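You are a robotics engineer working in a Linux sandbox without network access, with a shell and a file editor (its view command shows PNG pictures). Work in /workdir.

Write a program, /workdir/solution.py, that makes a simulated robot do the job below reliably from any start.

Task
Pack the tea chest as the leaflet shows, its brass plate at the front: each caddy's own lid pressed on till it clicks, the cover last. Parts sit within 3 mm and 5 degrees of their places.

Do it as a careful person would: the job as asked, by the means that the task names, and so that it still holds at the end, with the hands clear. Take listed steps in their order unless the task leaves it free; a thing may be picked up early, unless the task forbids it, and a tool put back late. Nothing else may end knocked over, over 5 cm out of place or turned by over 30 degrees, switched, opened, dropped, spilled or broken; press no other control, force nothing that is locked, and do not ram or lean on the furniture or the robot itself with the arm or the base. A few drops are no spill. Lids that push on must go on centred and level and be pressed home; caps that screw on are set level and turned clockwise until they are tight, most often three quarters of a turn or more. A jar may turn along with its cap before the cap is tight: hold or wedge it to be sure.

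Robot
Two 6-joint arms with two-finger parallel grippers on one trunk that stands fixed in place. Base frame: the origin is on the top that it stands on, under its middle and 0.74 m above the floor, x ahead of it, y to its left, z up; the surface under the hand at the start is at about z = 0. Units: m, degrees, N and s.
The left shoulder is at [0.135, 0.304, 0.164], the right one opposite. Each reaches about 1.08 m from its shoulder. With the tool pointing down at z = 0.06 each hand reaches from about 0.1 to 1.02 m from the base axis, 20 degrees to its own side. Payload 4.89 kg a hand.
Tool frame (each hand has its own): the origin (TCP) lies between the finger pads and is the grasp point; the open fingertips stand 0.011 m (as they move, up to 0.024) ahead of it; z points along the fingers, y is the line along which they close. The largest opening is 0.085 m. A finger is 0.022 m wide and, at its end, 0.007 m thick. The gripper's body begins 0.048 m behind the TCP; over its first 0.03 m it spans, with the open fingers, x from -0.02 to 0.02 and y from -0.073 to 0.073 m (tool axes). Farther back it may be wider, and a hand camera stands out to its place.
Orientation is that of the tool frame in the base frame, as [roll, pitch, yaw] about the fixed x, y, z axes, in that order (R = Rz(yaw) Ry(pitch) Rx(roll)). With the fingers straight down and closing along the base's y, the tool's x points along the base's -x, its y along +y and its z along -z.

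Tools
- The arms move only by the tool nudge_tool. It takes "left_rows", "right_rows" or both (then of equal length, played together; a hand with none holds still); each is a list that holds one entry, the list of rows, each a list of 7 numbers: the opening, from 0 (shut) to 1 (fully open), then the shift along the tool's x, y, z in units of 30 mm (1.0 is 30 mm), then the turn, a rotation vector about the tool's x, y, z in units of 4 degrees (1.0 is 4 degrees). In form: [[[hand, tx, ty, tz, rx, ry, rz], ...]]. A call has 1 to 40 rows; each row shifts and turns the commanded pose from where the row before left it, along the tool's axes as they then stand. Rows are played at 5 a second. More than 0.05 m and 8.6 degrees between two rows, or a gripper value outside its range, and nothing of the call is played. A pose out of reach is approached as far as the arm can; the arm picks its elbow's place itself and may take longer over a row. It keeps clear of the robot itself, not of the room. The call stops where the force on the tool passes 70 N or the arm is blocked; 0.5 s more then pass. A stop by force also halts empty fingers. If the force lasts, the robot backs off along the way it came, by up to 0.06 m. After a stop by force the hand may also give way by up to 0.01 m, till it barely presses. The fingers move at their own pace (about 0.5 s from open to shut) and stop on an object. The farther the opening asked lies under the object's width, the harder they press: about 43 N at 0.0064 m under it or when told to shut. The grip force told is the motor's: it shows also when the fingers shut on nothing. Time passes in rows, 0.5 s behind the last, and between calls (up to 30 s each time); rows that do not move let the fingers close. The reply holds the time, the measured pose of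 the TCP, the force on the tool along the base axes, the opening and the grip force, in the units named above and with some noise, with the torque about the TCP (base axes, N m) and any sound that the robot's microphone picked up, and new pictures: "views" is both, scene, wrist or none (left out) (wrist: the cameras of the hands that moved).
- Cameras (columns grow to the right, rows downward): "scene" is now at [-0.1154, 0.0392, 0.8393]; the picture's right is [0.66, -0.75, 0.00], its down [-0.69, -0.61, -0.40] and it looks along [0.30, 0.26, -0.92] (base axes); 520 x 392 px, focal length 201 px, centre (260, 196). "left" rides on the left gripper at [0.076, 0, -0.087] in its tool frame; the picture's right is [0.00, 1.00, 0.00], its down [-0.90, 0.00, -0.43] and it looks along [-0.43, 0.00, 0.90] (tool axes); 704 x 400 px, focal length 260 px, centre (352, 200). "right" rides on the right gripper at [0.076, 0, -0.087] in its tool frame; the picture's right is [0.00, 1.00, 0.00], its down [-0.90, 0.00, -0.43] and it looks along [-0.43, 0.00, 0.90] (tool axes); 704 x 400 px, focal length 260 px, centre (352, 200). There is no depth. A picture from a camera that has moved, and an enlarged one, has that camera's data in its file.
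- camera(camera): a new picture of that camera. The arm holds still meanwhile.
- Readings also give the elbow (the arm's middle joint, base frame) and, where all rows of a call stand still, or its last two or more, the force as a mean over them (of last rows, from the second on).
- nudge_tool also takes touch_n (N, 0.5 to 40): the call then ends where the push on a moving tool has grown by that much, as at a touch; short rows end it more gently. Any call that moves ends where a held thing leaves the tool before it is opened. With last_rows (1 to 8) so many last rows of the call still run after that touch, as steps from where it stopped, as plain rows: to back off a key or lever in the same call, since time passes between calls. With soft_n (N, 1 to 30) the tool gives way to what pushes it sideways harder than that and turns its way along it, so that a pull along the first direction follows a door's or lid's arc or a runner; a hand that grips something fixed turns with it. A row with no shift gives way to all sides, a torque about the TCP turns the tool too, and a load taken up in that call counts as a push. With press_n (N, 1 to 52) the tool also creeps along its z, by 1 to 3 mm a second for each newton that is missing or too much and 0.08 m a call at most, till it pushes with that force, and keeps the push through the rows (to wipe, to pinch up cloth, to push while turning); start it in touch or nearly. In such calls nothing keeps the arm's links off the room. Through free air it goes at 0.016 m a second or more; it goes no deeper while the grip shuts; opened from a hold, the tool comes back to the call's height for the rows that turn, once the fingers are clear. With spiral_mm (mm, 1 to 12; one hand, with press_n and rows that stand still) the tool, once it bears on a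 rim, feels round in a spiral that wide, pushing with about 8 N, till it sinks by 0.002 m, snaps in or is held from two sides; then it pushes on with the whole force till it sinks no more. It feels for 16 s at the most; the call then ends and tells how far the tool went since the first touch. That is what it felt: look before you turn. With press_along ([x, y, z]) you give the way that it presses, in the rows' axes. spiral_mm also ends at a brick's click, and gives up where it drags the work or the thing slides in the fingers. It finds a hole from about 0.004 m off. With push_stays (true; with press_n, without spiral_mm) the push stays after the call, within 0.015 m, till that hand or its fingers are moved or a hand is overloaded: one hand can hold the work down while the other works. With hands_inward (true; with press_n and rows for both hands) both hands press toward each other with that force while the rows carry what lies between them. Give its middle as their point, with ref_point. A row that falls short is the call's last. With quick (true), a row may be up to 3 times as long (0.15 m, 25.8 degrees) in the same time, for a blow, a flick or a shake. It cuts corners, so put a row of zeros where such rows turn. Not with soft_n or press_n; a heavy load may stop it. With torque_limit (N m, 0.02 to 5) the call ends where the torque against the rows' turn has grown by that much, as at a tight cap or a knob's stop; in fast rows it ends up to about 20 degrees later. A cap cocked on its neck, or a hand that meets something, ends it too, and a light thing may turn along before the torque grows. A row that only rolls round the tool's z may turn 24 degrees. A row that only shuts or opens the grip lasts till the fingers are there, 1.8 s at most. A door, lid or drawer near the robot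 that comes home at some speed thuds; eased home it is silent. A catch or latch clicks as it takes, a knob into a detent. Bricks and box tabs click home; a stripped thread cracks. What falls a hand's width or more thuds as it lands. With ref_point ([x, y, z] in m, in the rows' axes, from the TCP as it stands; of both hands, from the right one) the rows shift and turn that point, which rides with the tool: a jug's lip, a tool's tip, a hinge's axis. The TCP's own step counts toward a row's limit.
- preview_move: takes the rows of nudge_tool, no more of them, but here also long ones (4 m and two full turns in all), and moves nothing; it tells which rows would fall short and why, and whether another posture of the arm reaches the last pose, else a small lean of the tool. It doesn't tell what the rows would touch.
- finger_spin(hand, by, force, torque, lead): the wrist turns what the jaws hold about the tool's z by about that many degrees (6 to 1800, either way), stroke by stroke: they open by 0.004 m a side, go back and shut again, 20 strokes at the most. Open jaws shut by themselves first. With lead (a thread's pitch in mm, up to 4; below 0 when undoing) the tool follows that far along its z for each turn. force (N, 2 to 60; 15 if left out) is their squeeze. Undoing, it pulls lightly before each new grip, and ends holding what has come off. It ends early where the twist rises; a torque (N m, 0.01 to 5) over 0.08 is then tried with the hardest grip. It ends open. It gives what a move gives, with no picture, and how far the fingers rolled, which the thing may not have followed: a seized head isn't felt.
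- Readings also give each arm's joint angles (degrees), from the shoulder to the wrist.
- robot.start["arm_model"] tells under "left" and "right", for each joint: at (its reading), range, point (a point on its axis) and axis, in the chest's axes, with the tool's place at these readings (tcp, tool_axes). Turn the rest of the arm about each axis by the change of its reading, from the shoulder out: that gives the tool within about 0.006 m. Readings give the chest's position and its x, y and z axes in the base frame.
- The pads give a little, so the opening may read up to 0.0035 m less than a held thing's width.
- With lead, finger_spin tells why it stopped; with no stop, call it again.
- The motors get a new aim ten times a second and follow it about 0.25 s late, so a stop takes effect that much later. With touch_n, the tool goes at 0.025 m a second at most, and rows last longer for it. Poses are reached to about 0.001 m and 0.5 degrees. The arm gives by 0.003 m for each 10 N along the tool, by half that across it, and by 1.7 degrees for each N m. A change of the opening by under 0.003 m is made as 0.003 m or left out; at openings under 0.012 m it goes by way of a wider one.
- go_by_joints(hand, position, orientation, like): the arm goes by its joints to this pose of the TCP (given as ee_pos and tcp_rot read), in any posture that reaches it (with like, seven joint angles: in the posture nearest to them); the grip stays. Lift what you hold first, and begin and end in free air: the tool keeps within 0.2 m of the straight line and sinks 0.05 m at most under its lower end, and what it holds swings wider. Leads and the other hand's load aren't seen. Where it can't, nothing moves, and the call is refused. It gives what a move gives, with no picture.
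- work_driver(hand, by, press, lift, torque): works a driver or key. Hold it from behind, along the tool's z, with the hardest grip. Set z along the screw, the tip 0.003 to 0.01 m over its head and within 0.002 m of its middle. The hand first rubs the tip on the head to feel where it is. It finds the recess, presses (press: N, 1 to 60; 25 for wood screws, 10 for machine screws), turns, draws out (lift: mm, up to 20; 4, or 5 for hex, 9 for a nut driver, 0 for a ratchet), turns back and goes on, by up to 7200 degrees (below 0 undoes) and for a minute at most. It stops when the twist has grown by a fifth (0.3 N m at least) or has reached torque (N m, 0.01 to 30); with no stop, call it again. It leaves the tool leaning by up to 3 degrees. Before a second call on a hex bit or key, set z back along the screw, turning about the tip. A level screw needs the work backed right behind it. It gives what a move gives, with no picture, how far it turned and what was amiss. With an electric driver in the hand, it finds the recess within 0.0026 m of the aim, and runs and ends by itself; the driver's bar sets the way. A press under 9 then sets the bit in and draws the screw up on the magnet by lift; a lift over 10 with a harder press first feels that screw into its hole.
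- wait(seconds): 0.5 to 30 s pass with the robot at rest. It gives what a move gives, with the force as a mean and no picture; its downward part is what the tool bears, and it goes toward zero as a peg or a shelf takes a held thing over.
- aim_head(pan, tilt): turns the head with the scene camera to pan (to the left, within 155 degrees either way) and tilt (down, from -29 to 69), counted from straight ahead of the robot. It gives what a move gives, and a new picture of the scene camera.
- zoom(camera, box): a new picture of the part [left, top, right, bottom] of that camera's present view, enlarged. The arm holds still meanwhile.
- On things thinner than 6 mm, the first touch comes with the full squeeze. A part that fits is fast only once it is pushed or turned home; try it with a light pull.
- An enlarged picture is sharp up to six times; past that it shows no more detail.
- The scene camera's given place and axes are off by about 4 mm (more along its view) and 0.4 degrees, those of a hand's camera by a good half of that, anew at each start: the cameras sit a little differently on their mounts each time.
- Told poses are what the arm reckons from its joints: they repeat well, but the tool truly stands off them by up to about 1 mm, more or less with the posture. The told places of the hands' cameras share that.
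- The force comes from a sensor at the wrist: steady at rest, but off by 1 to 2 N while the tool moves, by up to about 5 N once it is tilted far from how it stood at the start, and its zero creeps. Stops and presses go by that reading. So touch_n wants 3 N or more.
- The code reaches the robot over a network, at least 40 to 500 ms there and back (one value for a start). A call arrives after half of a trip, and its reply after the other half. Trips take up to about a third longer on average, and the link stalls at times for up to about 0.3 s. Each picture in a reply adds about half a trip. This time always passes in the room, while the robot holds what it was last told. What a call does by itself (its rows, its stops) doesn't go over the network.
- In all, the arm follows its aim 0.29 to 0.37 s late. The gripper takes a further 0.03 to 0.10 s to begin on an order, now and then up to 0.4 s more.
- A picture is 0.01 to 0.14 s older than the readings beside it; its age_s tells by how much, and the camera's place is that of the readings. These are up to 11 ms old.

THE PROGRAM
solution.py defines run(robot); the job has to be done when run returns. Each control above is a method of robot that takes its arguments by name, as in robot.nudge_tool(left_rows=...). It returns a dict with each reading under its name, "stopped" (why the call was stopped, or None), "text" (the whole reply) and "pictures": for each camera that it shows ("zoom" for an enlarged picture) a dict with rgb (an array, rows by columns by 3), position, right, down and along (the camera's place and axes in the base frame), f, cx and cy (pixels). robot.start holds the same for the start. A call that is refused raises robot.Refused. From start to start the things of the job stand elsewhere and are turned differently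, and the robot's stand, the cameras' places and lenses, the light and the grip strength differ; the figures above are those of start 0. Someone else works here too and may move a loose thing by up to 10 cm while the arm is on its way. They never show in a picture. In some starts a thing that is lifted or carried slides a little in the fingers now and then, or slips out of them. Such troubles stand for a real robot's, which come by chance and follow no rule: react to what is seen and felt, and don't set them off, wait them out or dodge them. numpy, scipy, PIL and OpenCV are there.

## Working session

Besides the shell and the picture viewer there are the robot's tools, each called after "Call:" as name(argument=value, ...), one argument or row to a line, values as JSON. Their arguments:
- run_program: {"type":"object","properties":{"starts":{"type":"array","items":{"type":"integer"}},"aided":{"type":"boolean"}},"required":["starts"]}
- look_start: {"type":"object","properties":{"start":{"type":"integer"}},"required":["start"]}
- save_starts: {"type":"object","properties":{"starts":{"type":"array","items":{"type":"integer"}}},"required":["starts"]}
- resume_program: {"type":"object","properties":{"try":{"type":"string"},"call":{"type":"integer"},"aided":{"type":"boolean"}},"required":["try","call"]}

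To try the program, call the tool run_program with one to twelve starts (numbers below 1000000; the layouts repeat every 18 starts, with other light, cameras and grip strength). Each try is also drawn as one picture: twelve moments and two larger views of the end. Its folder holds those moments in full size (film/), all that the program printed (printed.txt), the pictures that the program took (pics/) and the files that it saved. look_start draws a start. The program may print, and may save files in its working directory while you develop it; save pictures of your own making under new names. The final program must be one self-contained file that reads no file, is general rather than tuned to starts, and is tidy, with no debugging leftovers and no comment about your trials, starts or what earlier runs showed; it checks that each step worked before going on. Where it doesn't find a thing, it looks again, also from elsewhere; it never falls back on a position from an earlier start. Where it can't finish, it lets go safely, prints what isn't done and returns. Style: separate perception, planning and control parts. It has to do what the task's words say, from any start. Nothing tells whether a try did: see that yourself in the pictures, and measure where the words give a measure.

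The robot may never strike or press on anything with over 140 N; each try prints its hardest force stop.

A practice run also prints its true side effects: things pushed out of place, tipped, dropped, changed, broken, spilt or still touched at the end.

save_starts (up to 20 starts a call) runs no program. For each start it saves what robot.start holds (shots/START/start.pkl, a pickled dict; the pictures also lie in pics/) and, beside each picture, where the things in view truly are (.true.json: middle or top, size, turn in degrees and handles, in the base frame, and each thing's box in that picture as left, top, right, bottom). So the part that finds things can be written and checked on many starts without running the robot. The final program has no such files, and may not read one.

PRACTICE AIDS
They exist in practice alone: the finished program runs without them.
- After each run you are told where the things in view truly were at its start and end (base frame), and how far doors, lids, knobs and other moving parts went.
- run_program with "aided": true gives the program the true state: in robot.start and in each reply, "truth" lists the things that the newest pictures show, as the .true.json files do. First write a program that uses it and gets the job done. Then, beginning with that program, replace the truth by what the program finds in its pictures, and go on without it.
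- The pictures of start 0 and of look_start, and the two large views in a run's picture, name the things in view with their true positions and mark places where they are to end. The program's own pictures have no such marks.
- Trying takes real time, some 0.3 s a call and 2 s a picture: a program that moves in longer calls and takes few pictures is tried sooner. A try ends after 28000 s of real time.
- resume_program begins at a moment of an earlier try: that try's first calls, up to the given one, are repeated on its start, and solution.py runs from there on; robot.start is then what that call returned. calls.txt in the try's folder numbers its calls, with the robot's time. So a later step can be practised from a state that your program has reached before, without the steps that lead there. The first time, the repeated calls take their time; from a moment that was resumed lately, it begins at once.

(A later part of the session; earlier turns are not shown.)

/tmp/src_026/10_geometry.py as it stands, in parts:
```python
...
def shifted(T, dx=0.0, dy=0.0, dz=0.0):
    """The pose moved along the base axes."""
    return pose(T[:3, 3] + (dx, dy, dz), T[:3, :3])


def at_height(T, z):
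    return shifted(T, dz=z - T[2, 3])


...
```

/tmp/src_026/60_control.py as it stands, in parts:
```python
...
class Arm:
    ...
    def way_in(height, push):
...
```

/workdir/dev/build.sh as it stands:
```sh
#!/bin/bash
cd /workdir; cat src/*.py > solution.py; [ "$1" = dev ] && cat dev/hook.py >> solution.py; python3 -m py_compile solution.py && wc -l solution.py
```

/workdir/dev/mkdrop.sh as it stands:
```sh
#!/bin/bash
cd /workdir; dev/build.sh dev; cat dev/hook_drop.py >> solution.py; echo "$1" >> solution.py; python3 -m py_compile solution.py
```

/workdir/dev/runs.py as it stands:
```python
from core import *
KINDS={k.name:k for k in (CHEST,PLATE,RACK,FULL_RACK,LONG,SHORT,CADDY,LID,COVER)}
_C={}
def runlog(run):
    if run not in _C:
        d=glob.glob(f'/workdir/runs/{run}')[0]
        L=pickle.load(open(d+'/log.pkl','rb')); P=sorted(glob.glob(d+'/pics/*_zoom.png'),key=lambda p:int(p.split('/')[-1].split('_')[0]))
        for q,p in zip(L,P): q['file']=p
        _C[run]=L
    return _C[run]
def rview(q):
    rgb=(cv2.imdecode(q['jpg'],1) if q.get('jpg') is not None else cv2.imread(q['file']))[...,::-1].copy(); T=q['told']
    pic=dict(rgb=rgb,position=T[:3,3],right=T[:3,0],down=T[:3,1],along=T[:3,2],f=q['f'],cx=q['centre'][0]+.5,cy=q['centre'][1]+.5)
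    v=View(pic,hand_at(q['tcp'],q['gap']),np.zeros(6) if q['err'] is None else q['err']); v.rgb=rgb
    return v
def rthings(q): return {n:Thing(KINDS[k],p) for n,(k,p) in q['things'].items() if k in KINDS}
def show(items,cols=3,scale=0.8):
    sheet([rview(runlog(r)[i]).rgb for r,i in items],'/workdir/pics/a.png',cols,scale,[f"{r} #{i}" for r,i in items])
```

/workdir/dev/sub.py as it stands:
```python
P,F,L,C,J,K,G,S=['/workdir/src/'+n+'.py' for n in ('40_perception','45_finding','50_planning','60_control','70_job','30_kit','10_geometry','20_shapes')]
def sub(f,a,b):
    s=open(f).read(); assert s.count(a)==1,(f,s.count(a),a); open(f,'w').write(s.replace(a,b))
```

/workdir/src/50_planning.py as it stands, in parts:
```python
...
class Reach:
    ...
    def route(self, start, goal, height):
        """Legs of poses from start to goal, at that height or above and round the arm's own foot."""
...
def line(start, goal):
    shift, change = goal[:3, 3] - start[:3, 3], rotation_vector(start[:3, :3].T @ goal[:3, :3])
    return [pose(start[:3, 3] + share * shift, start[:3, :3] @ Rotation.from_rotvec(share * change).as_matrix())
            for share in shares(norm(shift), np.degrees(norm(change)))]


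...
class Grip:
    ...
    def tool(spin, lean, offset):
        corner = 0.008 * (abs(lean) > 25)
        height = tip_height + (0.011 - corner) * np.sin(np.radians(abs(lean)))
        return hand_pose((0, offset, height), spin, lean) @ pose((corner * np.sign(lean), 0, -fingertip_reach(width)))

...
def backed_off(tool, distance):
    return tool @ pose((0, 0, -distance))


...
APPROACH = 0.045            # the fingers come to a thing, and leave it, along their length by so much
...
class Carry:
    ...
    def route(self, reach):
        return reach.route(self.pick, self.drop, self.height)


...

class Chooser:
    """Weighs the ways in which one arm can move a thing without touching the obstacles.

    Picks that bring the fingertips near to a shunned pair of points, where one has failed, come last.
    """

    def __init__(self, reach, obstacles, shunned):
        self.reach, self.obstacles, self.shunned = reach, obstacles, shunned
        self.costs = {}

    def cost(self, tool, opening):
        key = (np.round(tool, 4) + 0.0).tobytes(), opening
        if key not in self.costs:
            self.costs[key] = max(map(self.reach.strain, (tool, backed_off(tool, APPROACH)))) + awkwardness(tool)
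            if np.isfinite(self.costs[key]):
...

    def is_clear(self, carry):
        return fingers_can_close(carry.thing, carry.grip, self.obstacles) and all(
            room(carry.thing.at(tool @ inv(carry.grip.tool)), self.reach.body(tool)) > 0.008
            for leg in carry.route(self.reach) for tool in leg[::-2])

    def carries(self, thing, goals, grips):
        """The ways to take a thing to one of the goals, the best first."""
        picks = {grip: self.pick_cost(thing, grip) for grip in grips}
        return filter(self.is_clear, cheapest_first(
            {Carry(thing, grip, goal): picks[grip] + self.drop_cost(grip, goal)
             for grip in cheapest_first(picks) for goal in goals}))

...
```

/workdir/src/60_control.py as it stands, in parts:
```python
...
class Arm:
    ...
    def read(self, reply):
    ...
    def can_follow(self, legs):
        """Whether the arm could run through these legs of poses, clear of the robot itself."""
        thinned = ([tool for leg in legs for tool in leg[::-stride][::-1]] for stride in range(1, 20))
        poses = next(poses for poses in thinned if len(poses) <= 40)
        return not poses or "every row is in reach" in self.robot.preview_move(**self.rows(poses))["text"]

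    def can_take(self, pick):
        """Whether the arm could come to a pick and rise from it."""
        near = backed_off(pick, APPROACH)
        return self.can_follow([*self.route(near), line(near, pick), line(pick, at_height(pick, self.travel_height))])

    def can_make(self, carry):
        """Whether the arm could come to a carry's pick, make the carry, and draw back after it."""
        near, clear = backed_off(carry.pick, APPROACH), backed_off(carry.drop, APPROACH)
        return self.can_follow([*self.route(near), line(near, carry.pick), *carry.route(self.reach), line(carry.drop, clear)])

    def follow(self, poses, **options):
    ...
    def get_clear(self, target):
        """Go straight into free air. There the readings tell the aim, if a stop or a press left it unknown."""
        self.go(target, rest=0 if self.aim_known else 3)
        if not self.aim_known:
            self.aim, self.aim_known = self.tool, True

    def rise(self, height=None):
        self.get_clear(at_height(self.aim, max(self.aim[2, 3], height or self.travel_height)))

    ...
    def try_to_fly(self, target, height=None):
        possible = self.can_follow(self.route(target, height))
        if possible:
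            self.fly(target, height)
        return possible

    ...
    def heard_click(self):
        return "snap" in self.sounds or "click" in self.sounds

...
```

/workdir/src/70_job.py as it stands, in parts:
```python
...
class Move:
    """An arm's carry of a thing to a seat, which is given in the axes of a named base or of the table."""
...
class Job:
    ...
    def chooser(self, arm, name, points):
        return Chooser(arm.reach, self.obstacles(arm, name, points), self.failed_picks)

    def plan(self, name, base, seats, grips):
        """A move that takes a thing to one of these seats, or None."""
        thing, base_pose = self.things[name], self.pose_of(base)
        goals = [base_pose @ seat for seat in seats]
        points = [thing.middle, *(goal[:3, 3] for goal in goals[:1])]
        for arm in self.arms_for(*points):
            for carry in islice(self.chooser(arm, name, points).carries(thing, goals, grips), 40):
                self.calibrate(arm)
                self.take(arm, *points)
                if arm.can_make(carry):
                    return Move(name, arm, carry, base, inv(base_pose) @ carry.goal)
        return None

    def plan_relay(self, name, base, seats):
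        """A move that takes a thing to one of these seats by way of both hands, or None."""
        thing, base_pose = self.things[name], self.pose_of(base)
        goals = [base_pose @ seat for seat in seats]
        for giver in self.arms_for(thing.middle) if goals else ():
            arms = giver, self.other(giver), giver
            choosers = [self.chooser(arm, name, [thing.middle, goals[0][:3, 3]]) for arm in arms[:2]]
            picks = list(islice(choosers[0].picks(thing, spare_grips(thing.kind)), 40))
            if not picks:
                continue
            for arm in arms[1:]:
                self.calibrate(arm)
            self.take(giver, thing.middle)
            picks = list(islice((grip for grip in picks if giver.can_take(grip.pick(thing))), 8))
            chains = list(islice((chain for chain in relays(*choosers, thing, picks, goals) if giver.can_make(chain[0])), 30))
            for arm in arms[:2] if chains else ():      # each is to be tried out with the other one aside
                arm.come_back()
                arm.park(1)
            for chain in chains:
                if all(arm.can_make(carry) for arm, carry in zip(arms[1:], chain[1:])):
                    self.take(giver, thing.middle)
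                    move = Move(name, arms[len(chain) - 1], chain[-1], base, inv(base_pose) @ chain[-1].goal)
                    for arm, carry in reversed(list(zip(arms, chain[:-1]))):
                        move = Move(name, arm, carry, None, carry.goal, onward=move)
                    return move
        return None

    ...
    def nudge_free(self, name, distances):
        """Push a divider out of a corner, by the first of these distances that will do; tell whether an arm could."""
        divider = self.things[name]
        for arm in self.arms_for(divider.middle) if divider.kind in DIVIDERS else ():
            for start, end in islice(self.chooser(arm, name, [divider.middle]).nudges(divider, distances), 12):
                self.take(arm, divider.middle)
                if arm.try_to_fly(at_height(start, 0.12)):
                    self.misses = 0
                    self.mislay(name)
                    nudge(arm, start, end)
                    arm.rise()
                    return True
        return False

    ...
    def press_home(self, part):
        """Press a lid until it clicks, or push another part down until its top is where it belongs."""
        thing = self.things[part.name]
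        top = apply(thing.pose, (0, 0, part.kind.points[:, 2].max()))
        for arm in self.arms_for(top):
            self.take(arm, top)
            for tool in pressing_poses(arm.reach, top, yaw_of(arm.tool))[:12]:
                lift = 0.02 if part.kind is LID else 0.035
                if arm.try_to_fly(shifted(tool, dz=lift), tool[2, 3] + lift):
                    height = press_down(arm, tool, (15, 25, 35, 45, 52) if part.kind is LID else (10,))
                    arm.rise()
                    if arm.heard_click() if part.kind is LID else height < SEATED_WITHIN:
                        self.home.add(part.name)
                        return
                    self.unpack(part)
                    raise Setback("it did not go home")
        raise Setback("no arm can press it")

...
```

```bash
cd /workdir; cat > solution.py <<'E'
def run(robot):
    robot.wait(seconds=0.5)
E
awk '/DROP cover/{f=1} f' runs/053_start126/log.txt | grep "ANYHOW\|DROP\|  ->\|=> set" | cut -c1-170 | head
```

```text
[1012 1381s] DROP cover 9 of 11
[1024 1391s]   ANYHOW cover 0.2 round [238. 389.  70.] s0.86 at [237.1 381.9  73.9] tilt 3 
[1033 1417s]   ANYHOW cover 0.05 round [237. 382.  74.] s0.88 at [237.2 381.9  74.3] tilt 3 
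[1037 1433s]   -> right pick (237.3,379.9,118.7 y15.7 t2.6) drop (240.0,168.6,80.7 y15.0 t0.0) w 0.022 open 0.038  righting 0 None
[1054 1454s]   => set_down 0.0
[1064 1459s]   -> right pick (266.6,332.6,81.8 y-44.9 t0.0) drop (267.0,330.9,81.8 y-44.9 t0.0) w 0.048 open 0.064  righting 0 chest
[1079 1480s]   => set_down -0.2
[1088 1485s]   -> right pick (213.8,439.1,84.2 y-44.9 t20.0) drop (213.7,441.9,84.2 y-44.9 t20.0) w 0.048 open 0.053  righting 0 chest
[1102 1505s]   => set_down -0.1
[1115 1514s]   -> right pick (239.7,169.7,80.7 y30.2 t0.0) drop (238.0,388.8,114.7 y30.1 t0.0) w 0.022 open 0.038  righting 0 chest
```

Call:
resume_program(
  try="053_start126",
  call=966,
)

```text
start 126: the program ran to its end; ended at 1314 s after 1 calls; force stops 0; side effects: none; picture: runs/054_start126/film.png
truly, at the start (base frame, m): green tea caddy middle [0.223, 0.137, 0.03], turned -2.0 degrees; red tea caddy middle [0.061, 0.156, 0.03], turned 16.0 degrees; yellow tea caddy middle [0.242, 0.204, 0.03], turned -90.0 degrees; blue tea caddy middle [0.101, 0.233, 0.03], turned -81.0 degrees; white tea caddy middle [0.183, 0.057, 0.03], turned -105.0 degrees; black tea caddy middle [0.135, 0.147, 0.03], turned -99.0 degrees; chest cover middle [0.339, 0.668, 0.037], turned -96.0 degrees; green caddy lid middle [0.288, 0.023, 0.008], turned -91.0 degrees; red caddy lid middle [0.31, 0.221, 0.008], turned -100.0 degrees; yellow caddy lid middle [0.374, 0.298, 0.008], turned -9.0 degrees; blue caddy lid middle [0.38, 0.133, 0.008], turned -95.0 degrees; white caddy lid middle [0.392, 0.22, 0.008], turned -87.0 degrees; black caddy lid middle [0.374, 0.388, 0.008], turned -83.0 degrees; leaflet middle [0.543, -0.065, 0.133], turned -90.0 degrees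; leaflet middle [0.537, 0.42, 0.133], turned -90.0 degrees; tea glass middle [0.395, -0.125, 0.053], turned -90.0 degrees
truly, at the end (base frame, m): long divider middle [0.238, 0.389, 0.03], turned 90.0 degrees; short divider middle [0.238, 0.418, 0.03], turned -180.0 degrees; short divider middle [0.238, 0.36, 0.03], turned 180.0 degrees; green tea caddy middle [0.266, 0.448, 0.038], turned -90.0 degrees; red tea caddy middle [0.266, 0.389, 0.038], turned -89.0 degrees; yellow tea caddy middle [0.266, 0.333, 0.038], turned -90.0 degrees; blue tea caddy middle [0.208, 0.447, 0.038], turned -90.0 degrees; white tea caddy middle [0.209, 0.389, 0.038], turned -89.0 degrees; black tea caddy middle [0.209, 0.332, 0.038], turned -90.0 degrees; chest cover middle [0.338, 0.669, 0.037], turned -96.0 degrees; green caddy lid middle [0.266, 0.448, 0.066], turned -137.0 degrees; red caddy lid middle [0.266, 0.389, 0.066], turned -147.0 degrees; yellow caddy lid middle [0.266, 0.333, 0.066], turned -54.0 degrees; blue caddy lid middle [0.208, 0.447, 0.066], turned 40.0 degrees; white caddy lid middle [0.209, 0.389, 0.066], turned 49.0 degrees; black caddy lid middle [0.209, 0.332, 0.066], turned 171.0 degrees
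```

Call:
resume_program(
  try="053_start126",
  call=1085,
)

```text
start 126: the program ran to its end; ended at 1486 s after 1 calls; force stops 0; side effects: none; picture: runs/055_start126/film.png
truly, at the start (base frame, m): green tea caddy middle [0.223, 0.137, 0.03], turned -2.0 degrees; red tea caddy middle [0.061, 0.156, 0.03], turned 16.0 degrees; yellow tea caddy middle [0.242, 0.204, 0.03], turned -90.0 degrees; blue tea caddy middle [0.101, 0.233, 0.03], turned -81.0 degrees; white tea caddy middle [0.183, 0.057, 0.03], turned -105.0 degrees; black tea caddy middle [0.135, 0.147, 0.03], turned -99.0 degrees; chest cover middle [0.339, 0.668, 0.037], turned -96.0 degrees; green caddy lid middle [0.288, 0.023, 0.008], turned -91.0 degrees; red caddy lid middle [0.31, 0.221, 0.008], turned -100.0 degrees; yellow caddy lid middle [0.374, 0.298, 0.008], turned -9.0 degrees; blue caddy lid middle [0.38, 0.133, 0.008], turned -95.0 degrees; white caddy lid middle [0.392, 0.22, 0.008], turned -87.0 degrees; black caddy lid middle [0.374, 0.388, 0.008], turned -83.0 degrees; leaflet middle [0.543, -0.065, 0.133], turned -90.0 degrees; leaflet middle [0.537, 0.42, 0.133], turned -90.0 degrees; tea glass middle [0.395, -0.125, 0.053], turned -90.0 degrees
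truly, at the end (base frame, m): long divider middle [0.238, 0.389, 0.03], turned 90.0 degrees; short divider middle [0.238, 0.418, 0.03], turned 180.0 degrees; short divider middle [0.238, 0.36, 0.03], turned 180.0 degrees; green tea caddy middle [0.267, 0.448, 0.038], turned -90.0 degrees; red tea caddy middle [0.266, 0.389, 0.038], turned -89.0 degrees; yellow tea caddy middle [0.267, 0.332, 0.038], turned -90.0 degrees; blue tea caddy middle [0.207, 0.448, 0.038], turned -96.0 degrees; white tea caddy middle [0.209, 0.389, 0.038], turned -89.0 degrees; black tea caddy middle [0.209, 0.332, 0.038], turned -90.0 degrees; chest cover middle [0.24, 0.17, 0.037], turned -91.0 degrees; green caddy lid middle [0.267, 0.448, 0.066], turned -137.0 degrees; red caddy lid middle [0.266, 0.389, 0.066], turned -147.0 degrees; yellow caddy lid middle [0.267, 0.332, 0.066], turned -54.0 degrees; blue caddy lid middle [0.207, 0.448, 0.066], turned 33.0 degrees; white caddy lid middle [0.209, 0.389, 0.066], turned 49.0 degrees; black caddy lid middle [0.209, 0.332, 0.066], turned 171.0 degrees
```

```bash
cd /workdir; r=053_start126; awk '{n=substr($1,2)+0} n>=1082 && n<=1105' runs/$r/log.txt | cut -c1-175; cd dev; cat > t_x.py <<'E'
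from runs import *
import re
txt=open('/workdir/runs/053_start126/log.txt').read()
I=[int(m.group(2)) for m in re.finditer(r'\[(\d+) \d+s\]  picture#(\d+)',txt) if 1083<=int(m.group(1))<=1105]
print(I); show([('053_start126',i) for i in I],3,0.75)
E
python3 t_x.py
```

```text
[1082 1484s]  picture#149 right (223.1,380.5,155.1 y30.1 t0.2) f396
[1082 1484s]   fit#149 refit chest 0.89 (237.9,388.9,-0.0 y0.1 t0.0) moved[-0.   0.  -0.1] 
[1082 1484s]   fit#149 refit lid 0.85 (267.9,331.0,58.0 y-44.9 t0.0) moved[0.9 0.1 0. ] 
[1082 1484s]   => miss_from_seat 0.9
[1082 1484s] check_seated blue lid
[1082 1484s] miss_from_seat blue lid
[1085 1485s]  picture#150 right (223.1,380.5,155.1 y30.0 t0.1) f396
[1085 1485s]   fit#150 refit chest 0.88 (237.8,389.0,-0.0 y0.1 t0.0) moved[-0.1  0.1  0. ] 
[1085 1485s]   fit#150 refit lid 0.81 (208.8,444.1,58.0 y135.1 t0.0) moved[ 0.9 -3.2  0. ] 
[1085 1485s]   => miss_from_seat 2.8
[1085 1485s] centre blue lid
[1085 1485s] plan blue lid chest  
[1086 1485s]    preview r (row 6: the arm would meet the other arm; short by 0.004 m and 7.0 deg
[1087 1485s]    preview r (row 6: the arm would meet the other arm; short by 0.004 m and 7.0 deg
[1088 1485s]   -> right pick (213.8,439.1,84.2 y-44.9 t20.0) drop (213.7,441.9,84.2 y-44.9 t20.0) w 0.048 open 0.053  righting 0 chest
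[1088 1485s] grasp blue lid
[1090 1490s]  picture#151 right (225.0,428.7,126.4 y-44.7 t20.1) f620
[1090 1490s]   fit#151 refit lid 0.99 (208.3,443.3,58.0 y135.1 t0.0) moved[-0.4 -0.8 -0. ] 
[1092 1492s]       at (224.1,428.1,126.4 y-44.7 t20.1) aim [224.2 427.4 126.5] F [ 1.6 -1.3  0.6] M [17. 21.  2.] 6
[1093 1494s]       at (213.6,438.3,84.1 y-45.2 t20.1) aim [213.3 438.3  84.2] F [ 1.8 -1.9  0.7] M [23. 22.  0.] 6
[1094 1496s]   gap 0.0472
[1095 1497s] set_down  
[1097 1499s]       at (213.7,442.1,92.2 y-45.2 t20.1) aim [213.9 441.8  92.5] F [ 1.6 -1.3 -1. ] M [21. 26.  1.]
[1098 1501s]       at (213.4,442.1,85.4 y-45.2 t20.1) aim [213.9 441.8  85.5] F [ 1.2 -1.1 -0.3] M [14. 14.  1.] 5
[1099 1502s]       at (213.7,442.1,84.4 y-45.2 t20.2) aim [213.9 441.8  83.4] F [ 1.6 -1.   2.3] M [10. 24.  1.]
[1102 1505s]   => set_down -0.1
[1102 1505s] miss_from_seat blue lid
[1105 1509s]  picture#152 right (222.9,380.8,155.4 y29.9 t0.5) f398
[1105 1509s]   fit#152 refit chest 0.86 (237.8,388.9,0.1 y0.1 t0.0) moved[ 0.  -0.1  0.1] 
[1105 1509s]   fit#152 refit lid 0.79 (208.5,447.7,58.1 y135.1 t0.0) moved[-0.2  0.9 -0. ] 
[1105 1509s]   => miss_from_seat 1.0
[1105 1509s] check_seated white lid
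[1105 1509s] miss_from_seat white lid
[150, 151, 152]
```

View /workdir/pics/a.png

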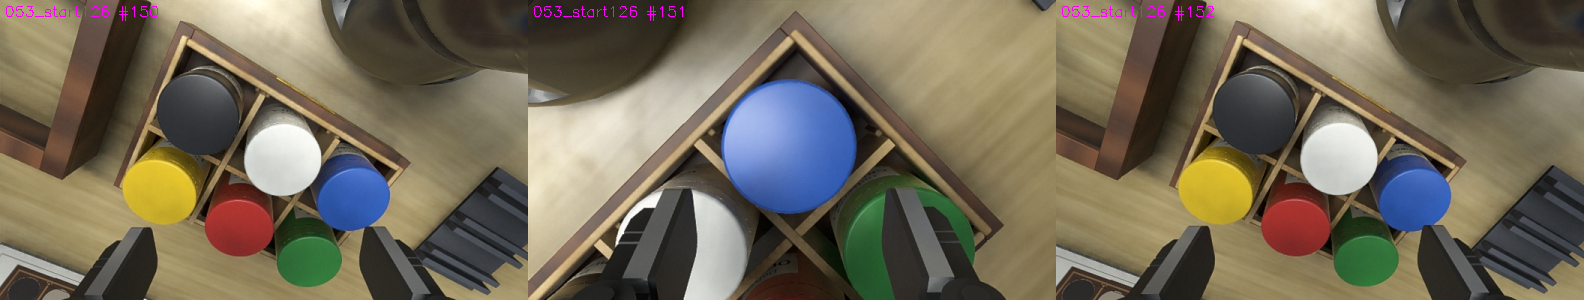

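```bash
cd /workdir/dev; cat > e19.py <<'E'
from sub import *
sub(C,'''    def can_take(self, pick):
        """Whether the arm could come to a pick and rise from it."""
        near = backed_off(pick, APPROACH)
        return self.can_follow([*self.route(near), line(near, pick), line(pick, at_height(pick, self.travel_height))])

    def can_make(self, carry):
        """Whether the arm could come to a carry's pick, make the carry, and draw back after it."""
        near, clear = backed_off(carry.pick, APPROACH), backed_off(carry.drop, APPROACH)
        return self.can_follow([*self.route(near), line(near, carry.pick), *carry.route(self.reach), line(carry.drop, clear)])
''','''    def way_in(self, tool):
        near = backed_off(tool, APPROACH)
        return [*self.route(near), line(near, tool)]

    def way_out(self, tool):
        clear = backed_off(tool, APPROACH)
        return [line(tool, clear), line(clear, at_height(clear, max(clear[2, 3], self.travel_height)))]

    def can_work_at(self, tool):
        return self.can_follow(self.way_in(tool) + self.way_out(tool))

    def can_make(self, carry):
        return self.can_follow(self.way_in(carry.pick) + carry.route(self.reach) + self.way_out(carry.drop))
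''')
sub(J,'giver.can_take(','giver.can_work_at(')
sub(J,'''            for carry in islice(self.chooser(arm, name, points).carries(thing, goals, grips), 40):
''','''            chooser = self.chooser(arm, name, points)
            for carry in islice(chooser.carries(thing, goals, grips), 30):
''')
sub(J,'''                    return Move(name, arm, carry, base, inv(base_pose) @ carry.goal)
''','''                    return Move(name, arm, carry, base, inv(base_pose) @ carry.goal)
                chooser.barred |= {fingerprint(tool) for tool in (carry.pick, carry.drop) if not arm.can_work_at(tool)}
''')
sub(J,'''                if arm.try_to_fly(shifted(tool, dz=lift), tool[2, 3] + lift):
''','''                if arm.can_work_at(tool) and arm.try_to_fly(shifted(tool, dz=lift), tool[2, 3] + lift):
''')
sub(J,'''                    arm.rise()
                    if arm.heard_click() if''','''                    arm.get_clear(backed_off(arm.aim, APPROACH))
                    if arm.heard_click() if''')
sub(L,'''        self.costs = {}

    def cost(self, tool, opening):
        key = (np.round(tool, 4) + 0.0).tobytes(), opening
''','''        self.costs = {}
        self.barred = set()     # tool poses that the arm has turned out not to reach

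    def cost(self, tool, opening):
        key = fingerprint(tool), opening
''')
sub(L,'''    def is_clear(self, carry):
        return fingers''','''    def is_clear(self, carry):
        if self.barred & {fingerprint(carry.pick), fingerprint(carry.drop)}:
            return False
        return fingers''')
sub(L,'''class Chooser:''','''def fingerprint(tool):
    return (np.round(tool, 4) + 0.0).tobytes()


class Chooser:''')
E
python3 e19.py; cd ..; dev/mkdrop.sh '_P = {LONG: .6, SHORT: .45}; _MOST = 2; _ONLY = (LONG, SHORT); _TMAX = 2000'; cd dev; timeout 400 python3 t_all.py '[0,1,3]' | cut -c1-200
```

```text
2696 solution.py
0 040_start72 chest [0.24 0.38] llllrrrrrrrrrrr[cover: tab l:w22 0/0y-6>0/0y-0  | SEAT r] 11
1 040_start73 chest [0.29 0.38] llllllrrrllllrll 10
3 040_start75 chest [ 0.29 -0.01] lllrllllllllllll 12
```

Call:
run_program(
  starts=[128,129,130,131,132,133,134,135,144,145],
)

```text
start 128: the program ran to its end; ended at 487 s after 369 calls; force stops 0; side effects: none; picture: runs/056_start128/film.png
truly, at the start (base frame, m): long divider middle [0.287, 0.62, 0.026], turned -90.0 degrees; short divider middle [0.247, 0.62, 0.026], turned -90.0 degrees; short divider middle [0.207, 0.62, 0.026], turned -90.0 degrees; green tea caddy middle [0.294, 0.144, 0.03], turned -80.0 degrees; red tea caddy middle [0.108, 0.195, 0.03], turned -62.0 degrees; yellow tea caddy middle [0.293, 0.239, 0.03], turned -93.0 degrees; blue tea caddy middle [0.209, 0.233, 0.03], turned -73.0 degrees; white tea caddy middle [0.227, 0.048, 0.03], turned -38.0 degrees; black tea caddy middle [0.214, 0.139, 0.03], turned -77.0 degrees; chest cover middle [0.384, 0.649, 0.037], turned -83.0 degrees; green caddy lid middle [0.333, 0.067,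 0.008], turned -80.0 degrees; red caddy lid middle [0.36, 0.233, 0.008], turned -85.0 degrees; yellow caddy lid middle [0.429, 0.311, 0.008], turned -87.0 degrees; blue caddy lid middle [0.397, 0.147, 0.008], turned -80.0 degrees; white caddy lid middle [0.445, 0.223, 0.008], turned -72.0 degrees; black caddy lid middle [0.408, 0.477, 0.008], turned -116.0 degrees
truly, at the end (base frame, m): long divider middle [0.289, 0.384, 0.03], turned -90.0 degrees; short divider middle [0.29, 0.413, 0.03], turned 180.0 degrees; short divider middle [0.289, 0.355, 0.03], turned 180.0 degrees; green tea caddy middle [0.294, 0.144, 0.03], turned -80.0 degrees; red tea caddy middle [0.108, 0.195, 0.03], turned -62.0 degrees; yellow tea caddy middle [0.293, 0.239, 0.03], turned -93.0 degrees; blue tea caddy middle [0.209, 0.233, 0.03], turned -73.0 degrees; white tea caddy middle [0.227, 0.048, 0.03], turned -38.0 degrees; black tea caddy middle [0.214, 0.139, 0.03], turned -77.0 degrees; chest cover middle [0.384, 0.649, 0.037], turned -83.0 degrees; green caddy lid middle [0.333, 0.067, 0.008], turned -80.0 degrees; red caddy lid middle [0.36, 0.233, 0.008], turned -85.0 degrees; yellow caddy lid middle [0.429, 0.311, 0.008], turned -87.0 degrees; blue caddy lid middle [0.397, 0.147, 0.008], turned -80.0 degrees; white caddy lid middle [0.445, 0.223, 0.008], turned -72.0 degrees; black caddy lid middle [0.408, 0.477, 0.008], turned -116.0 degrees
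DROP long divider
long divider: induced drop
3 done real 538 cpu 68 sim 487 calls 369 pics 45

start 129: the program ran to its end; ended at 284 s after 215 calls; force stops 0; side effects: none; picture: runs/056_start129/film.png
truly, at the start (base frame, m): long divider middle [0.287, 0.22, 0.026], turned -90.0 degrees; short divider middle [0.247, 0.22, 0.026], turned -90.0 degrees; short divider middle [0.207, 0.22, 0.026], turned -90.0 degrees; green tea caddy middle [0.292, -0.246, 0.03], turned -93.0 degrees; red tea caddy middle [0.114, -0.221, 0.03], turned -59.0 degrees; yellow tea caddy middle [0.293, -0.151, 0.03], turned -89.0 degrees; blue tea caddy middle [0.148, -0.084, 0.03], turned -125.0 degrees; white tea caddy middle [0.192, -0.337, 0.03], turned -92.0 degrees; black tea caddy middle [0.206, -0.162, 0.03], turned -106.0 degrees; chest cover middle [0.394, 0.247, 0.037], turned -82.0 degrees; green caddy lid middle [0.356, -0.374, 0.008], turned -74.0 degrees; red caddy lid middle [0.364, -0.178, 0.008], turned -91.0 degrees; yellow caddy lid middle [0.43, -0.1, 0.008], turned -98.0 degrees; blue caddy lid middle [0.366, -0.298, 0.008], turned -72.0 degrees; white caddy lid middle [0.442, -0.217, 0.008], turned -91.0 degrees; black caddy lid middle [0.403, 0.06, 0.008], turned -62.0 degrees
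truly, at the end (base frame, m): long divider middle [0.288, -0.016, 0.03], turned -90.0 degrees; short divider middle [0.289, 0.013, 0.03], turned 0.0 degrees; short divider middle [0.289, -0.045, 0.03], turned 0.0 degrees; green tea caddy middle [0.292, -0.246, 0.03], turned -93.0 degrees; red tea caddy middle [0.114, -0.221, 0.03], turned -59.0 degrees; yellow tea caddy middle [0.293, -0.151, 0.03], turned -89.0 degrees; blue tea caddy middle [0.148, -0.084, 0.03], turned -125.0 degrees; white tea caddy middle [0.192, -0.337, 0.03], turned -92.0 degrees; black tea caddy middle [0.206, -0.162, 0.03], turned -106.0 degrees; chest cover middle [0.394, 0.247, 0.037], turned -82.0 degrees; green caddy lid middle [0.356, -0.374, 0.008], turned -74.0 degrees; red caddy lid middle [0.364, -0.178, 0.008], turned -91.0 degrees; yellow caddy lid middle [0.43, -0.1, 0.008], turned -98.0 degrees; blue caddy lid middle [0.366, -0.298, 0.008], turned -72.0 degrees; white caddy lid middle [0.442, -0.217, 0.008], turned -91.0 degrees; black caddy lid middle [0.403, 0.06, 0.008], turned -62.0 degrees
3 done real 284 cpu 32 sim 284 calls 215 pics 36

start 130: the program ran to its end; ended at 258 s after 184 calls; force stops 0; side effects: none; picture: runs/056_start130/film.png
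truly, at the start (base frame, m): long divider middle [0.287, 0.22, 0.026], turned -90.0 degrees; short divider middle [0.247, 0.22, 0.026], turned -90.0 degrees; short divider middle [0.207, 0.22, 0.026], turned -90.0 degrees; green tea caddy middle [0.285, -0.24, 0.03], turned -86.0 degrees; red tea caddy middle [0.141, -0.29, 0.03], turned -101.0 degrees; yellow tea caddy middle [0.285, -0.168, 0.03], turned -99.0 degrees; blue tea caddy middle [0.135, -0.069, 0.03], turned -78.0 degrees; white tea caddy middle [0.273, -0.34, 0.03], turned -104.0 degrees; black tea caddy middle [0.2, -0.18, 0.03], turned -121.0 degrees; chest cover middle [0.4, 0.222, 0.037], turned -92.0 degrees; green caddy lid middle [0.456, -0.308, 0.008], turned -89.0 degrees; red caddy lid middle [0.366, -0.166, 0.008], turned -91.0 degrees; yellow caddy lid middle [0.436, -0.112, 0.008], turned -81.0 degrees; blue caddy lid middle [0.373, -0.271, 0.008], turned -87.0 degrees; white caddy lid middle [0.435, -0.183, 0.008], turned -99.0 degrees; black caddy lid middle [0.413, -0.015, 0.008], turned -71.0 degrees
truly, at the end (base frame, m): long divider middle [0.288, -0.016, 0.03], turned -89.0 degrees; short divider middle [0.288, 0.014, 0.03], turned 1.0 degrees; short divider middle [0.289, -0.044, 0.03], turned 1.0 degrees; green tea caddy middle [0.285, -0.24, 0.03], turned -86.0 degrees; red tea caddy middle [0.141, -0.29, 0.03], turned -101.0 degrees; yellow tea caddy middle [0.285, -0.168, 0.03], turned -99.0 degrees; blue tea caddy middle [0.135, -0.069, 0.03], turned -78.0 degrees; white tea caddy middle [0.273, -0.34, 0.03], turned -104.0 degrees; black tea caddy middle [0.2, -0.18, 0.03], turned -121.0 degrees; chest cover middle [0.4, 0.222, 0.037], turned -92.0 degrees; green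 caddy lid middle [0.456, -0.308, 0.008], turned -89.0 degrees; red caddy lid middle [0.366, -0.166, 0.008], turned -91.0 degrees; yellow caddy lid middle [0.436, -0.112, 0.008], turned -81.0 degrees; blue caddy lid middle [0.373, -0.271, 0.008], turned -87.0 degrees; white caddy lid middle [0.435, -0.183, 0.008], turned -99.0 degrees; black caddy lid middle [0.413, -0.015, 0.008], turned -71.0 degrees
3 done real 251 cpu 18 sim 258 calls 184 pics 27

start 131: the program ran to its end; ended at 689 s after 437 calls; force stops 0; side effects: none; picture: runs/056_start131/film.png
truly, at the start (base frame, m): long divider middle [0.287, 0.22, 0.026], turned -90.0 degrees; short divider middle [0.247, 0.22, 0.026], turned -90.0 degrees; short divider middle [0.207, 0.22, 0.026], turned -90.0 degrees; green tea caddy middle [0.298, -0.258, 0.03], turned -83.0 degrees; red tea caddy middle [0.119, -0.219, 0.03], turned -73.0 degrees; yellow tea caddy middle [0.282, -0.177, 0.03], turned -89.0 degrees; blue tea caddy middle [0.118, -0.109, 0.03], turned -86.0 degrees; white tea caddy middle [0.293, -0.344, 0.03], turned -92.0 degrees; black tea caddy middle [0.196, -0.16, 0.03], turned -68.0 degrees; chest cover middle [0.383, 0.329, 0.037], turned 93.0 degrees; green caddy lid middle [0.367, -0.345, 0.008], turned -83.0 degrees; red caddy lid middle [0.383, -0.182, 0.008], turned -92.0 degrees; yellow caddy lid middle [0.443, -0.1, 0.008], turned 172.0 degrees; blue caddy lid middle [0.4, -0.269, 0.008], turned -98.0 degrees; white caddy lid middle [0.447, -0.18, 0.008], turned -90.0 degrees; black caddy lid middle [0.44, -0.007, 0.008], turned -105.0 degrees
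truly, at the end (base frame, m): long divider middle [0.285, -0.018, 0.03], turned -90.0 degrees; short divider middle [0.285, 0.012, 0.03], turned -180.0 degrees; short divider middle [0.285, -0.046, 0.03], turned -180.0 degrees; green tea caddy middle [0.298, -0.258, 0.03], turned -83.0 degrees; red tea caddy middle [0.119, -0.219, 0.03], turned -73.0 degrees; yellow tea caddy middle [0.282, -0.177, 0.03], turned -89.0 degrees; blue tea caddy middle [0.118, -0.109, 0.03], turned -86.0 degrees; white tea caddy middle [0.293, -0.344, 0.03], turned -92.0 degrees; black tea caddy middle [0.196, -0.16, 0.03], turned -68.0 degrees; chest cover middle [0.383, 0.329, 0.037], turned 93.0 degrees; green caddy lid middle [0.367, -0.345, 0.008], turned -83.0 degrees; red caddy lid middle [0.383, -0.182, 0.008], turned -92.0 degrees; yellow caddy lid middle [0.443, -0.1, 0.008], turned 172.0 degrees; blue caddy lid middle [0.4, -0.269, 0.008], turned -98.0 degrees; white caddy lid middle [0.447, -0.18, 0.008], turned -90.0 degrees; black caddy lid middle [0.44, -0.007, 0.008], turned -105.0 degrees
DROP long divider
long divider: induced drop
long divider: the right arm stopped: stopped in row 2 (right hand): the held thing left the tool; the commanded pose is now the measured one
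DROP first short divider
first short divider: induced drop
3 done real 771 cpu 148 sim 688 calls 437 pics 64

start 132: the program ran to its end; ended at 530 s after 359 calls; force stops 0; side effects: none; picture: runs/056_start132/film.png
truly, at the start (base frame, m): long divider middle [0.287, 0.22, 0.026], turned -90.0 degrees; short divider middle [0.247, 0.22, 0.026], turned -90.0 degrees; short divider middle [0.207, 0.22, 0.026], turned -90.0 degrees; green tea caddy middle [0.29, -0.244, 0.03], turned -85.0 degrees; red tea caddy middle [0.067, -0.197, 0.03], turned -17.0 degrees; yellow tea caddy middle [0.281, -0.16, 0.03], turned -80.0 degrees; blue tea caddy middle [0.115, -0.113, 0.03], turned -102.0 degrees; white tea caddy middle [0.198, -0.363, 0.03], turned -65.0 degrees; black tea caddy middle [0.167, -0.228, 0.03], turned -115.0 degrees; chest cover middle [0.374, 0.201, 0.037], turned -90.0 degrees; green caddy lid middle [0.396, -0.34, 0.008], turned -120.0 degrees; red caddy lid middle [0.372, -0.176, 0.008], turned -83.0 degrees; yellow caddy lid middle [0.412, -0.1, 0.008], turned -90.0 degrees; blue caddy lid middle [0.444, -0.254, 0.008], turned -64.0 degrees; white caddy lid middle [0.447, -0.18, 0.008], turned -90.0 degrees; black caddy lid middle [0.423, -0.02, 0.008], turned 164.0 degrees
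truly, at the end (base frame, m): long divider middle [0.286, -0.016, 0.03], turned -90.0 degrees; short divider middle [0.286, 0.013, 0.03], turned 180.0 degrees; short divider middle [0.285, -0.045, 0.03], turned 0.0 degrees; green tea caddy middle [0.29, -0.244, 0.03], turned -85.0 degrees; red tea caddy middle [0.067, -0.197, 0.03], turned -17.0 degrees; yellow tea caddy middle [0.281, -0.16, 0.03], turned -80.0 degrees; blue tea caddy middle [0.115, -0.113, 0.03], turned -102.0 degrees; white tea caddy middle [0.198, -0.363, 0.03], turned -65.0 degrees; black tea caddy middle [0.167, -0.228, 0.03], turned -115.0 degrees; chest cover middle [0.411, 0.293, 0.037], turned -87.0 degrees; green caddy lid middle [0.396, -0.34, 0.008], turned -120.0 degrees; red caddy lid middle [0.372, -0.176, 0.008], turned -83.0 degrees; yellow caddy lid middle [0.412, -0.1, 0.008], turned -90.0 degrees; blue caddy lid middle [0.444, -0.254, 0.008], turned -64.0 degrees; white caddy lid middle [0.447, -0.18, 0.008], turned -90.0 degrees; black caddy lid middle [0.423, -0.02, 0.008], turned 164.0 degrees
DROP long divider
long divider: induced drop
DROP second short divider
second short divider: induced drop
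3 done real 619 cpu 93 sim 530 calls 359 pics 46

start 133: the program ran to its end; ended at 512 s after 342 calls; force stops 0; side effects: none; picture: runs/056_start133/film.png
truly, at the start (base frame, m): long divider middle [0.287, 0.67, 0.026], turned -90.0 degrees; short divider middle [0.247, 0.67, 0.026], turned -90.0 degrees; short divider middle [0.207, 0.67, 0.026], turned -90.0 degrees; green tea caddy middle [0.302, 0.204, 0.03], turned -95.0 degrees; red tea caddy middle [0.091, 0.168, 0.03], turned -69.0 degrees; yellow tea caddy middle [0.298, 0.285, 0.03], turned -81.0 degrees; blue tea caddy middle [0.156, 0.3, 0.03], turned -79.0 degrees; white tea caddy middle [0.266, 0.124, 0.03], turned -54.0 degrees; black tea caddy middle [0.188, 0.172, 0.03], turned -88.0 degrees; chest cover middle [0.385, 0.643, 0.037], turned -90.0 degrees; green caddy lid middle [0.442, 0.133, 0.008], turned -92.0 degrees; red caddy lid middle [0.375, 0.285, 0.008], turned -8.0 degrees; yellow caddy lid middle [0.408, 0.355, 0.008], turned 92.0 degrees; blue caddy lid middle [0.392, 0.203, 0.008], turned -90.0 degrees; white caddy lid middle [0.448, 0.271, 0.008], turned -96.0 degrees; black caddy lid middle [0.405, 0.43, 0.008], turned -111.0 degrees
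truly, at the end (base frame, m): long divider middle [0.288, 0.435, 0.03], turned -90.0 degrees; short divider middle [0.288, 0.464, 0.03], turned -180.0 degrees; short divider middle [0.288, 0.406, 0.03], turned -180.0 degrees; green tea caddy middle [0.302, 0.204, 0.03], turned -95.0 degrees; red tea caddy middle [0.091, 0.168, 0.03], turned -69.0 degrees; yellow tea caddy middle [0.298, 0.285, 0.03], turned -81.0 degrees; white tea caddy middle [0.266, 0.124, 0.03], turned -54.0 degrees; black tea caddy middle [0.188, 0.172, 0.03], turned -88.0 degrees; chest cover middle [0.385, 0.643, 0.037], turned -90.0 degrees; green caddy lid middle [0.442, 0.133, 0.008], turned -92.0 degrees; red caddy lid middle [0.375, 0.285, 0.008], turned -8.0 degrees; yellow caddy lid middle [0.408, 0.355, 0.008], turned 92.0 degrees; blue caddy lid middle [0.392, 0.203, 0.008], turned -90.0 degrees; white caddy lid middle [0.448, 0.271, 0.008], turned -96.0 degrees; black caddy lid middle [0.405, 0.43, 0.008], turned -111.0 degrees; tea chest middle [0.287, 0.435, 0.021], turned -90.0 degrees
DROP long divider
long divider: induced drop
DROP second short divider
second short divider: induced drop
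3 done real 594 cpu 95 sim 512 calls 342 pics 46

start 134: the program ran to its end; ended at 1565 s after 787 calls; force stops 0; side effects: none; picture: runs/056_start134/film.png
truly, at the start (base frame, m): long divider middle [0.337, 0.27, 0.026], turned -90.0 degrees; short divider middle [0.297, 0.27, 0.026], turned -90.0 degrees; short divider middle [0.257, 0.27, 0.026], turned -90.0 degrees; green tea caddy middle [0.332, -0.21, 0.03], turned -92.0 degrees; red tea caddy middle [0.135, -0.248, 0.03], turned -58.0 degrees; yellow tea caddy middle [0.334, -0.122, 0.03], turned -94.0 degrees; blue tea caddy middle [0.16, 0.001, 0.03], turned -124.0 degrees; white tea caddy middle [0.34, -0.317, 0.03], turned -63.0 degrees; black tea caddy middle [0.248, -0.238, 0.03], turned -98.0 degrees; chest cover middle [0.436, 0.259, 0.037], turned -93.0 degrees; green caddy lid middle [0.488, -0.223, 0.008], turned -86.0 degrees; red caddy lid middle [0.407, -0.119, 0.008], turned -91.0 degrees; yellow caddy lid middle [0.458, -0.054, 0.008], turned -92.0 degrees; blue caddy lid middle [0.405, -0.207, 0.008], turned -81.0 degrees; white caddy lid middle [0.476, -0.123, 0.008], turned -78.0 degrees; black caddy lid middle [0.47, 0.088, 0.008], turned 22.0 degrees
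truly, at the end (base frame, m): long divider middle [0.337, 0.034, 0.03], turned -90.0 degrees; short divider middle [0.363, 0.196, 0.004], turned -115.0 degrees; short divider middle [0.257, 0.27, 0.026], turned -90.0 degrees; green tea caddy middle [0.332, -0.21, 0.03], turned -92.0 degrees; red tea caddy middle [0.135, -0.248, 0.03], turned -58.0 degrees; yellow tea caddy middle [0.334, -0.122, 0.03], turned -94.0 degrees; blue tea caddy middle [0.16, 0.001, 0.03], turned -124.0 degrees; white tea caddy middle [0.34, -0.317, 0.03], turned -63.0 degrees; black tea caddy middle [0.248, -0.238, 0.03], turned -98.0 degrees; chest cover middle [0.477, 0.302, 0.037], turned -92.0 degrees; green caddy lid middle [0.488, -0.223, 0.008], turned -86.0 degrees; red caddy lid middle [0.407, -0.119, 0.008], turned -91.0 degrees; yellow caddy lid middle [0.458, -0.054, 0.008], turned -92.0 degrees; blue caddy lid middle [0.405, -0.207, 0.008], turned -81.0 degrees; white caddy lid middle [0.476, -0.123, 0.008], turned -78.0 degrees; black caddy lid middle [0.191, 0.093, 0.008], turned 37.0 degrees
DROP first short divider
first short divider: induced drop
first short divider: no arm can carry it
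first short divider: no arm can carry it
first short divider: no arm can carry it
first short divider: no arm can carry it
first short divider: no arm can carry it
first short divider: no arm can carry it
first short divider: no arm can carry it
first short divider: no arm can carry it
first short divider: no arm can carry it
Not done: first short divider, second short divider, green caddy, red caddy, yellow caddy, blue caddy, white caddy, black caddy, green lid, red lid, yellow lid, blue lid, white lid, black lid, cover
1 done real 1395 cpu 345 sim 1564 calls 787 pics 160

start 135: the program ran to its end; ended at 382 s after 239 calls; force stops 0; side effects: none; picture: runs/056_start135/film.png
truly, at the start (base frame, m): long divider middle [0.337, 0.67, 0.026], turned -90.0 degrees; short divider middle [0.297, 0.67, 0.026], turned -90.0 degrees; short divider middle [0.257, 0.67, 0.026], turned -90.0 degrees; green tea caddy middle [0.337, 0.2, 0.03], turned -90.0 degrees; red tea caddy middle [0.177, 0.161, 0.03], turned -86.0 degrees; yellow tea caddy middle [0.332, 0.289, 0.03], turned -90.0 degrees; blue tea caddy middle [0.21, 0.306, 0.03], turned -76.0 degrees; white tea caddy middle [0.276, 0.099, 0.03], turned -80.0 degrees; black tea caddy middle [0.254, 0.2, 0.03], turned -90.0 degrees; chest cover middle [0.431, 0.669, 0.037], turned -96.0 degrees; green caddy lid middle [0.495, 0.105, 0.008], turned -105.0 degrees; red caddy lid middle [0.429, 0.284, 0.008], turned -96.0 degrees; yellow caddy lid middle [0.449, 0.364, 0.008], turned -96.0 degrees; blue caddy lid middle [0.431, 0.189, 0.008], turned -76.0 degrees; white caddy lid middle [0.511, 0.242, 0.008], turned -112.0 degrees; black caddy lid middle [0.45, 0.43, 0.008], turned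 -90.0 degrees
truly, at the end (base frame, m): long divider middle [0.339, 0.433, 0.03], turned -90.0 degrees; short divider middle [0.339, 0.462, 0.03], turned 180.0 degrees; short divider middle [0.338, 0.404, 0.03], turned 179.0 degrees; green tea caddy middle [0.337, 0.2, 0.03], turned -90.0 degrees; red tea caddy middle [0.177, 0.161, 0.03], turned -86.0 degrees; yellow tea caddy middle [0.332, 0.289, 0.03], turned -90.0 degrees; blue tea caddy middle [0.21, 0.306, 0.03], turned -76.0 degrees; white tea caddy middle [0.276, 0.099, 0.03], turned -80.0 degrees; black tea caddy middle [0.254, 0.2, 0.03], turned -90.0 degrees; chest cover middle [0.431, 0.669, 0.037], turned -96.0 degrees; green caddy lid middle [0.495, 0.105, 0.008], turned -105.0 degrees; red caddy lid middle [0.429, 0.284, 0.008], turned -96.0 degrees; yellow caddy lid middle [0.449, 0.364, 0.008], turned -96.0 degrees; blue caddy lid middle [0.431, 0.189, 0.008], turned -76.0 degrees; white caddy lid middle [0.511, 0.242, 0.008], turned -112.0 degrees; black caddy lid middle [0.45, 0.43, 0.008], turned -90.0 degrees
DROP first short divider
first short divider: induced drop
DROP second short divider
second short divider: induced drop
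3 done real 459 cpu 81 sim 382 calls 239 pics 39

start 144: the program ran to its end; ended at 724 s after 410 calls; force stops 0; side effects: none; picture: runs/056_start144/film.png
truly, at the start (base frame, m): long divider middle [0.237, 0.62, 0.026], turned -90.0 degrees; short divider middle [0.197, 0.62, 0.026], turned -90.0 degrees; short divider middle [0.157, 0.62, 0.026], turned -90.0 degrees; green tea caddy middle [0.223, 0.137, 0.03], turned -2.0 degrees; red tea caddy middle [0.061, 0.156, 0.03], turned 16.0 degrees; yellow tea caddy middle [0.242, 0.204, 0.03], turned -90.0 degrees; blue tea caddy middle [0.101, 0.233, 0.03], turned -81.0 degrees; white tea caddy middle [0.183, 0.057, 0.03], turned -105.0 degrees; black tea caddy middle [0.135, 0.147, 0.03], turned -99.0 degrees; chest cover middle [0.339, 0.668, 0.037], turned -96.0 degrees; green caddy lid middle [0.288, 0.023, 0.008], turned -91.0 degrees; red caddy lid middle [0.31, 0.221, 0.008], turned -100.0 degrees; yellow caddy lid middle [0.374, 0.298, 0.008], turned -9.0 degrees; blue caddy lid middle [0.38, 0.133, 0.008], turned -95.0 degrees; white caddy lid middle [0.392, 0.22, 0.008], turned -87.0 degrees; black caddy lid middle [0.374, 0.388, 0.008], turned -83.0 degrees
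truly, at the end (base frame, m): long divider middle [0.238, 0.384, 0.03], turned 90.0 degrees; short divider middle [0.239, 0.413, 0.03], turned -180.0 degrees; short divider middle [0.238, 0.355, 0.03], turned 180.0 degrees; green tea caddy middle [0.223, 0.137, 0.03], turned -2.0 degrees; red tea caddy middle [0.061, 0.156, 0.03], turned 16.0 degrees; yellow tea caddy middle [0.242, 0.204, 0.03], turned -90.0 degrees; blue tea caddy middle [0.101, 0.233, 0.03], turned -81.0 degrees; white tea caddy middle [0.183, 0.057, 0.03], turned -105.0 degrees; black tea caddy middle [0.135, 0.147, 0.03], turned -99.0 degrees; chest cover middle [0.34, 0.766, 0.037], turned -90.0 degrees; green caddy lid middle [0.288, 0.023, 0.008], turned -91.0 degrees; red caddy lid middle [0.31, 0.221, 0.008], turned -100.0 degrees; yellow caddy lid middle [0.374, 0.298, 0.008], turned -9.0 degrees; blue caddy lid middle [0.38, 0.133, 0.008], turned -95.0 degrees; white caddy lid middle [0.392, 0.22, 0.008], turned -87.0 degrees; black caddy lid middle [0.374, 0.388, 0.008], turned -83.0 degrees
DROP long divider
long divider: induced drop
3 done real 762 cpu 119 sim 723 calls 410 pics 48

start 145: the program ran to its end; ended at 980 s after 664 calls; force stops 0; side effects: none; picture: runs/056_start145/film.png
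truly, at the start (base frame, m): long divider middle [0.287, 0.62, 0.026], turned -90.0 degrees; short divider middle [0.247, 0.62, 0.026], turned -90.0 degrees; short divider middle [0.207, 0.62, 0.026], turned -90.0 degrees; green tea caddy middle [0.289, 0.148, 0.03], turned -81.0 degrees; red tea caddy middle [0.122, 0.161, 0.03], turned -88.0 degrees; yellow tea caddy middle [0.291, 0.241, 0.03], turned -83.0 degrees; blue tea caddy middle [0.162, 0.347, 0.03], turned -84.0 degrees; white tea caddy middle [0.202, 0.036, 0.03], turned -119.0 degrees; black tea caddy middle [0.197, 0.146, 0.03], turned -78.0 degrees; chest cover middle [0.414, 0.61, 0.037], turned -95.0 degrees; green caddy lid middle [0.299, 0.019, 0.008], turned -52.0 degrees; red caddy lid middle [0.375, 0.225, 0.008], turned -101.0 degrees; yellow caddy lid middle [0.433, 0.304, 0.008], turned -103.0 degrees; blue caddy lid middle [0.393, 0.149, 0.008], turned -95.0 degrees; white caddy lid middle [0.457, 0.225, 0.008], turned -81.0 degrees; black caddy lid middle [0.434, 0.453, 0.008], turned -110.0 degrees
truly, at the end (base frame, m): long divider middle [0.289, 0.386, 0.03], turned 90.0 degrees; short divider middle [0.289, 0.415, 0.03], turned 180.0 degrees; short divider middle [0.289, 0.357, 0.03], turned 180.0 degrees; green tea caddy middle [0.289, 0.148, 0.03], turned -81.0 degrees; red tea caddy middle [0.122, 0.161, 0.03], turned -88.0 degrees; yellow tea caddy middle [0.291, 0.241, 0.03], turned -83.0 degrees; blue tea caddy middle [0.162, 0.347, 0.03], turned -84.0 degrees; white tea caddy middle [0.202, 0.036, 0.03], turned -119.0 degrees; black tea caddy middle [0.197, 0.146, 0.03], turned -78.0 degrees; chest cover middle [0.32, 0.806, 0.037], turned -90.0 degrees; green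 caddy lid middle [0.299, 0.019, 0.008], turned -52.0 degrees; red caddy lid middle [0.375, 0.225, 0.008], turned -101.0 degrees; yellow caddy lid middle [0.433, 0.304, 0.008], turned -103.0 degrees; blue caddy lid middle [0.393, 0.149, 0.008], turned -95.0 degrees; white caddy lid middle [0.457, 0.225, 0.008], turned -81.0 degrees; black caddy lid middle [0.434, 0.453, 0.008], turned -110.0 degrees
DROP long divider
long divider: induced drop
DROP second short divider
second short divider: induced drop
second short divider: the second short divider was not where it had been
second short divider: the fingers did not close on it
second short divider: the left arm stopped: stopped in row 1 (left hand): the held thing left the tool; the commanded pose is now the measured one
3 done real 1119 cpu 291 sim 980 calls 664 pics 104
```

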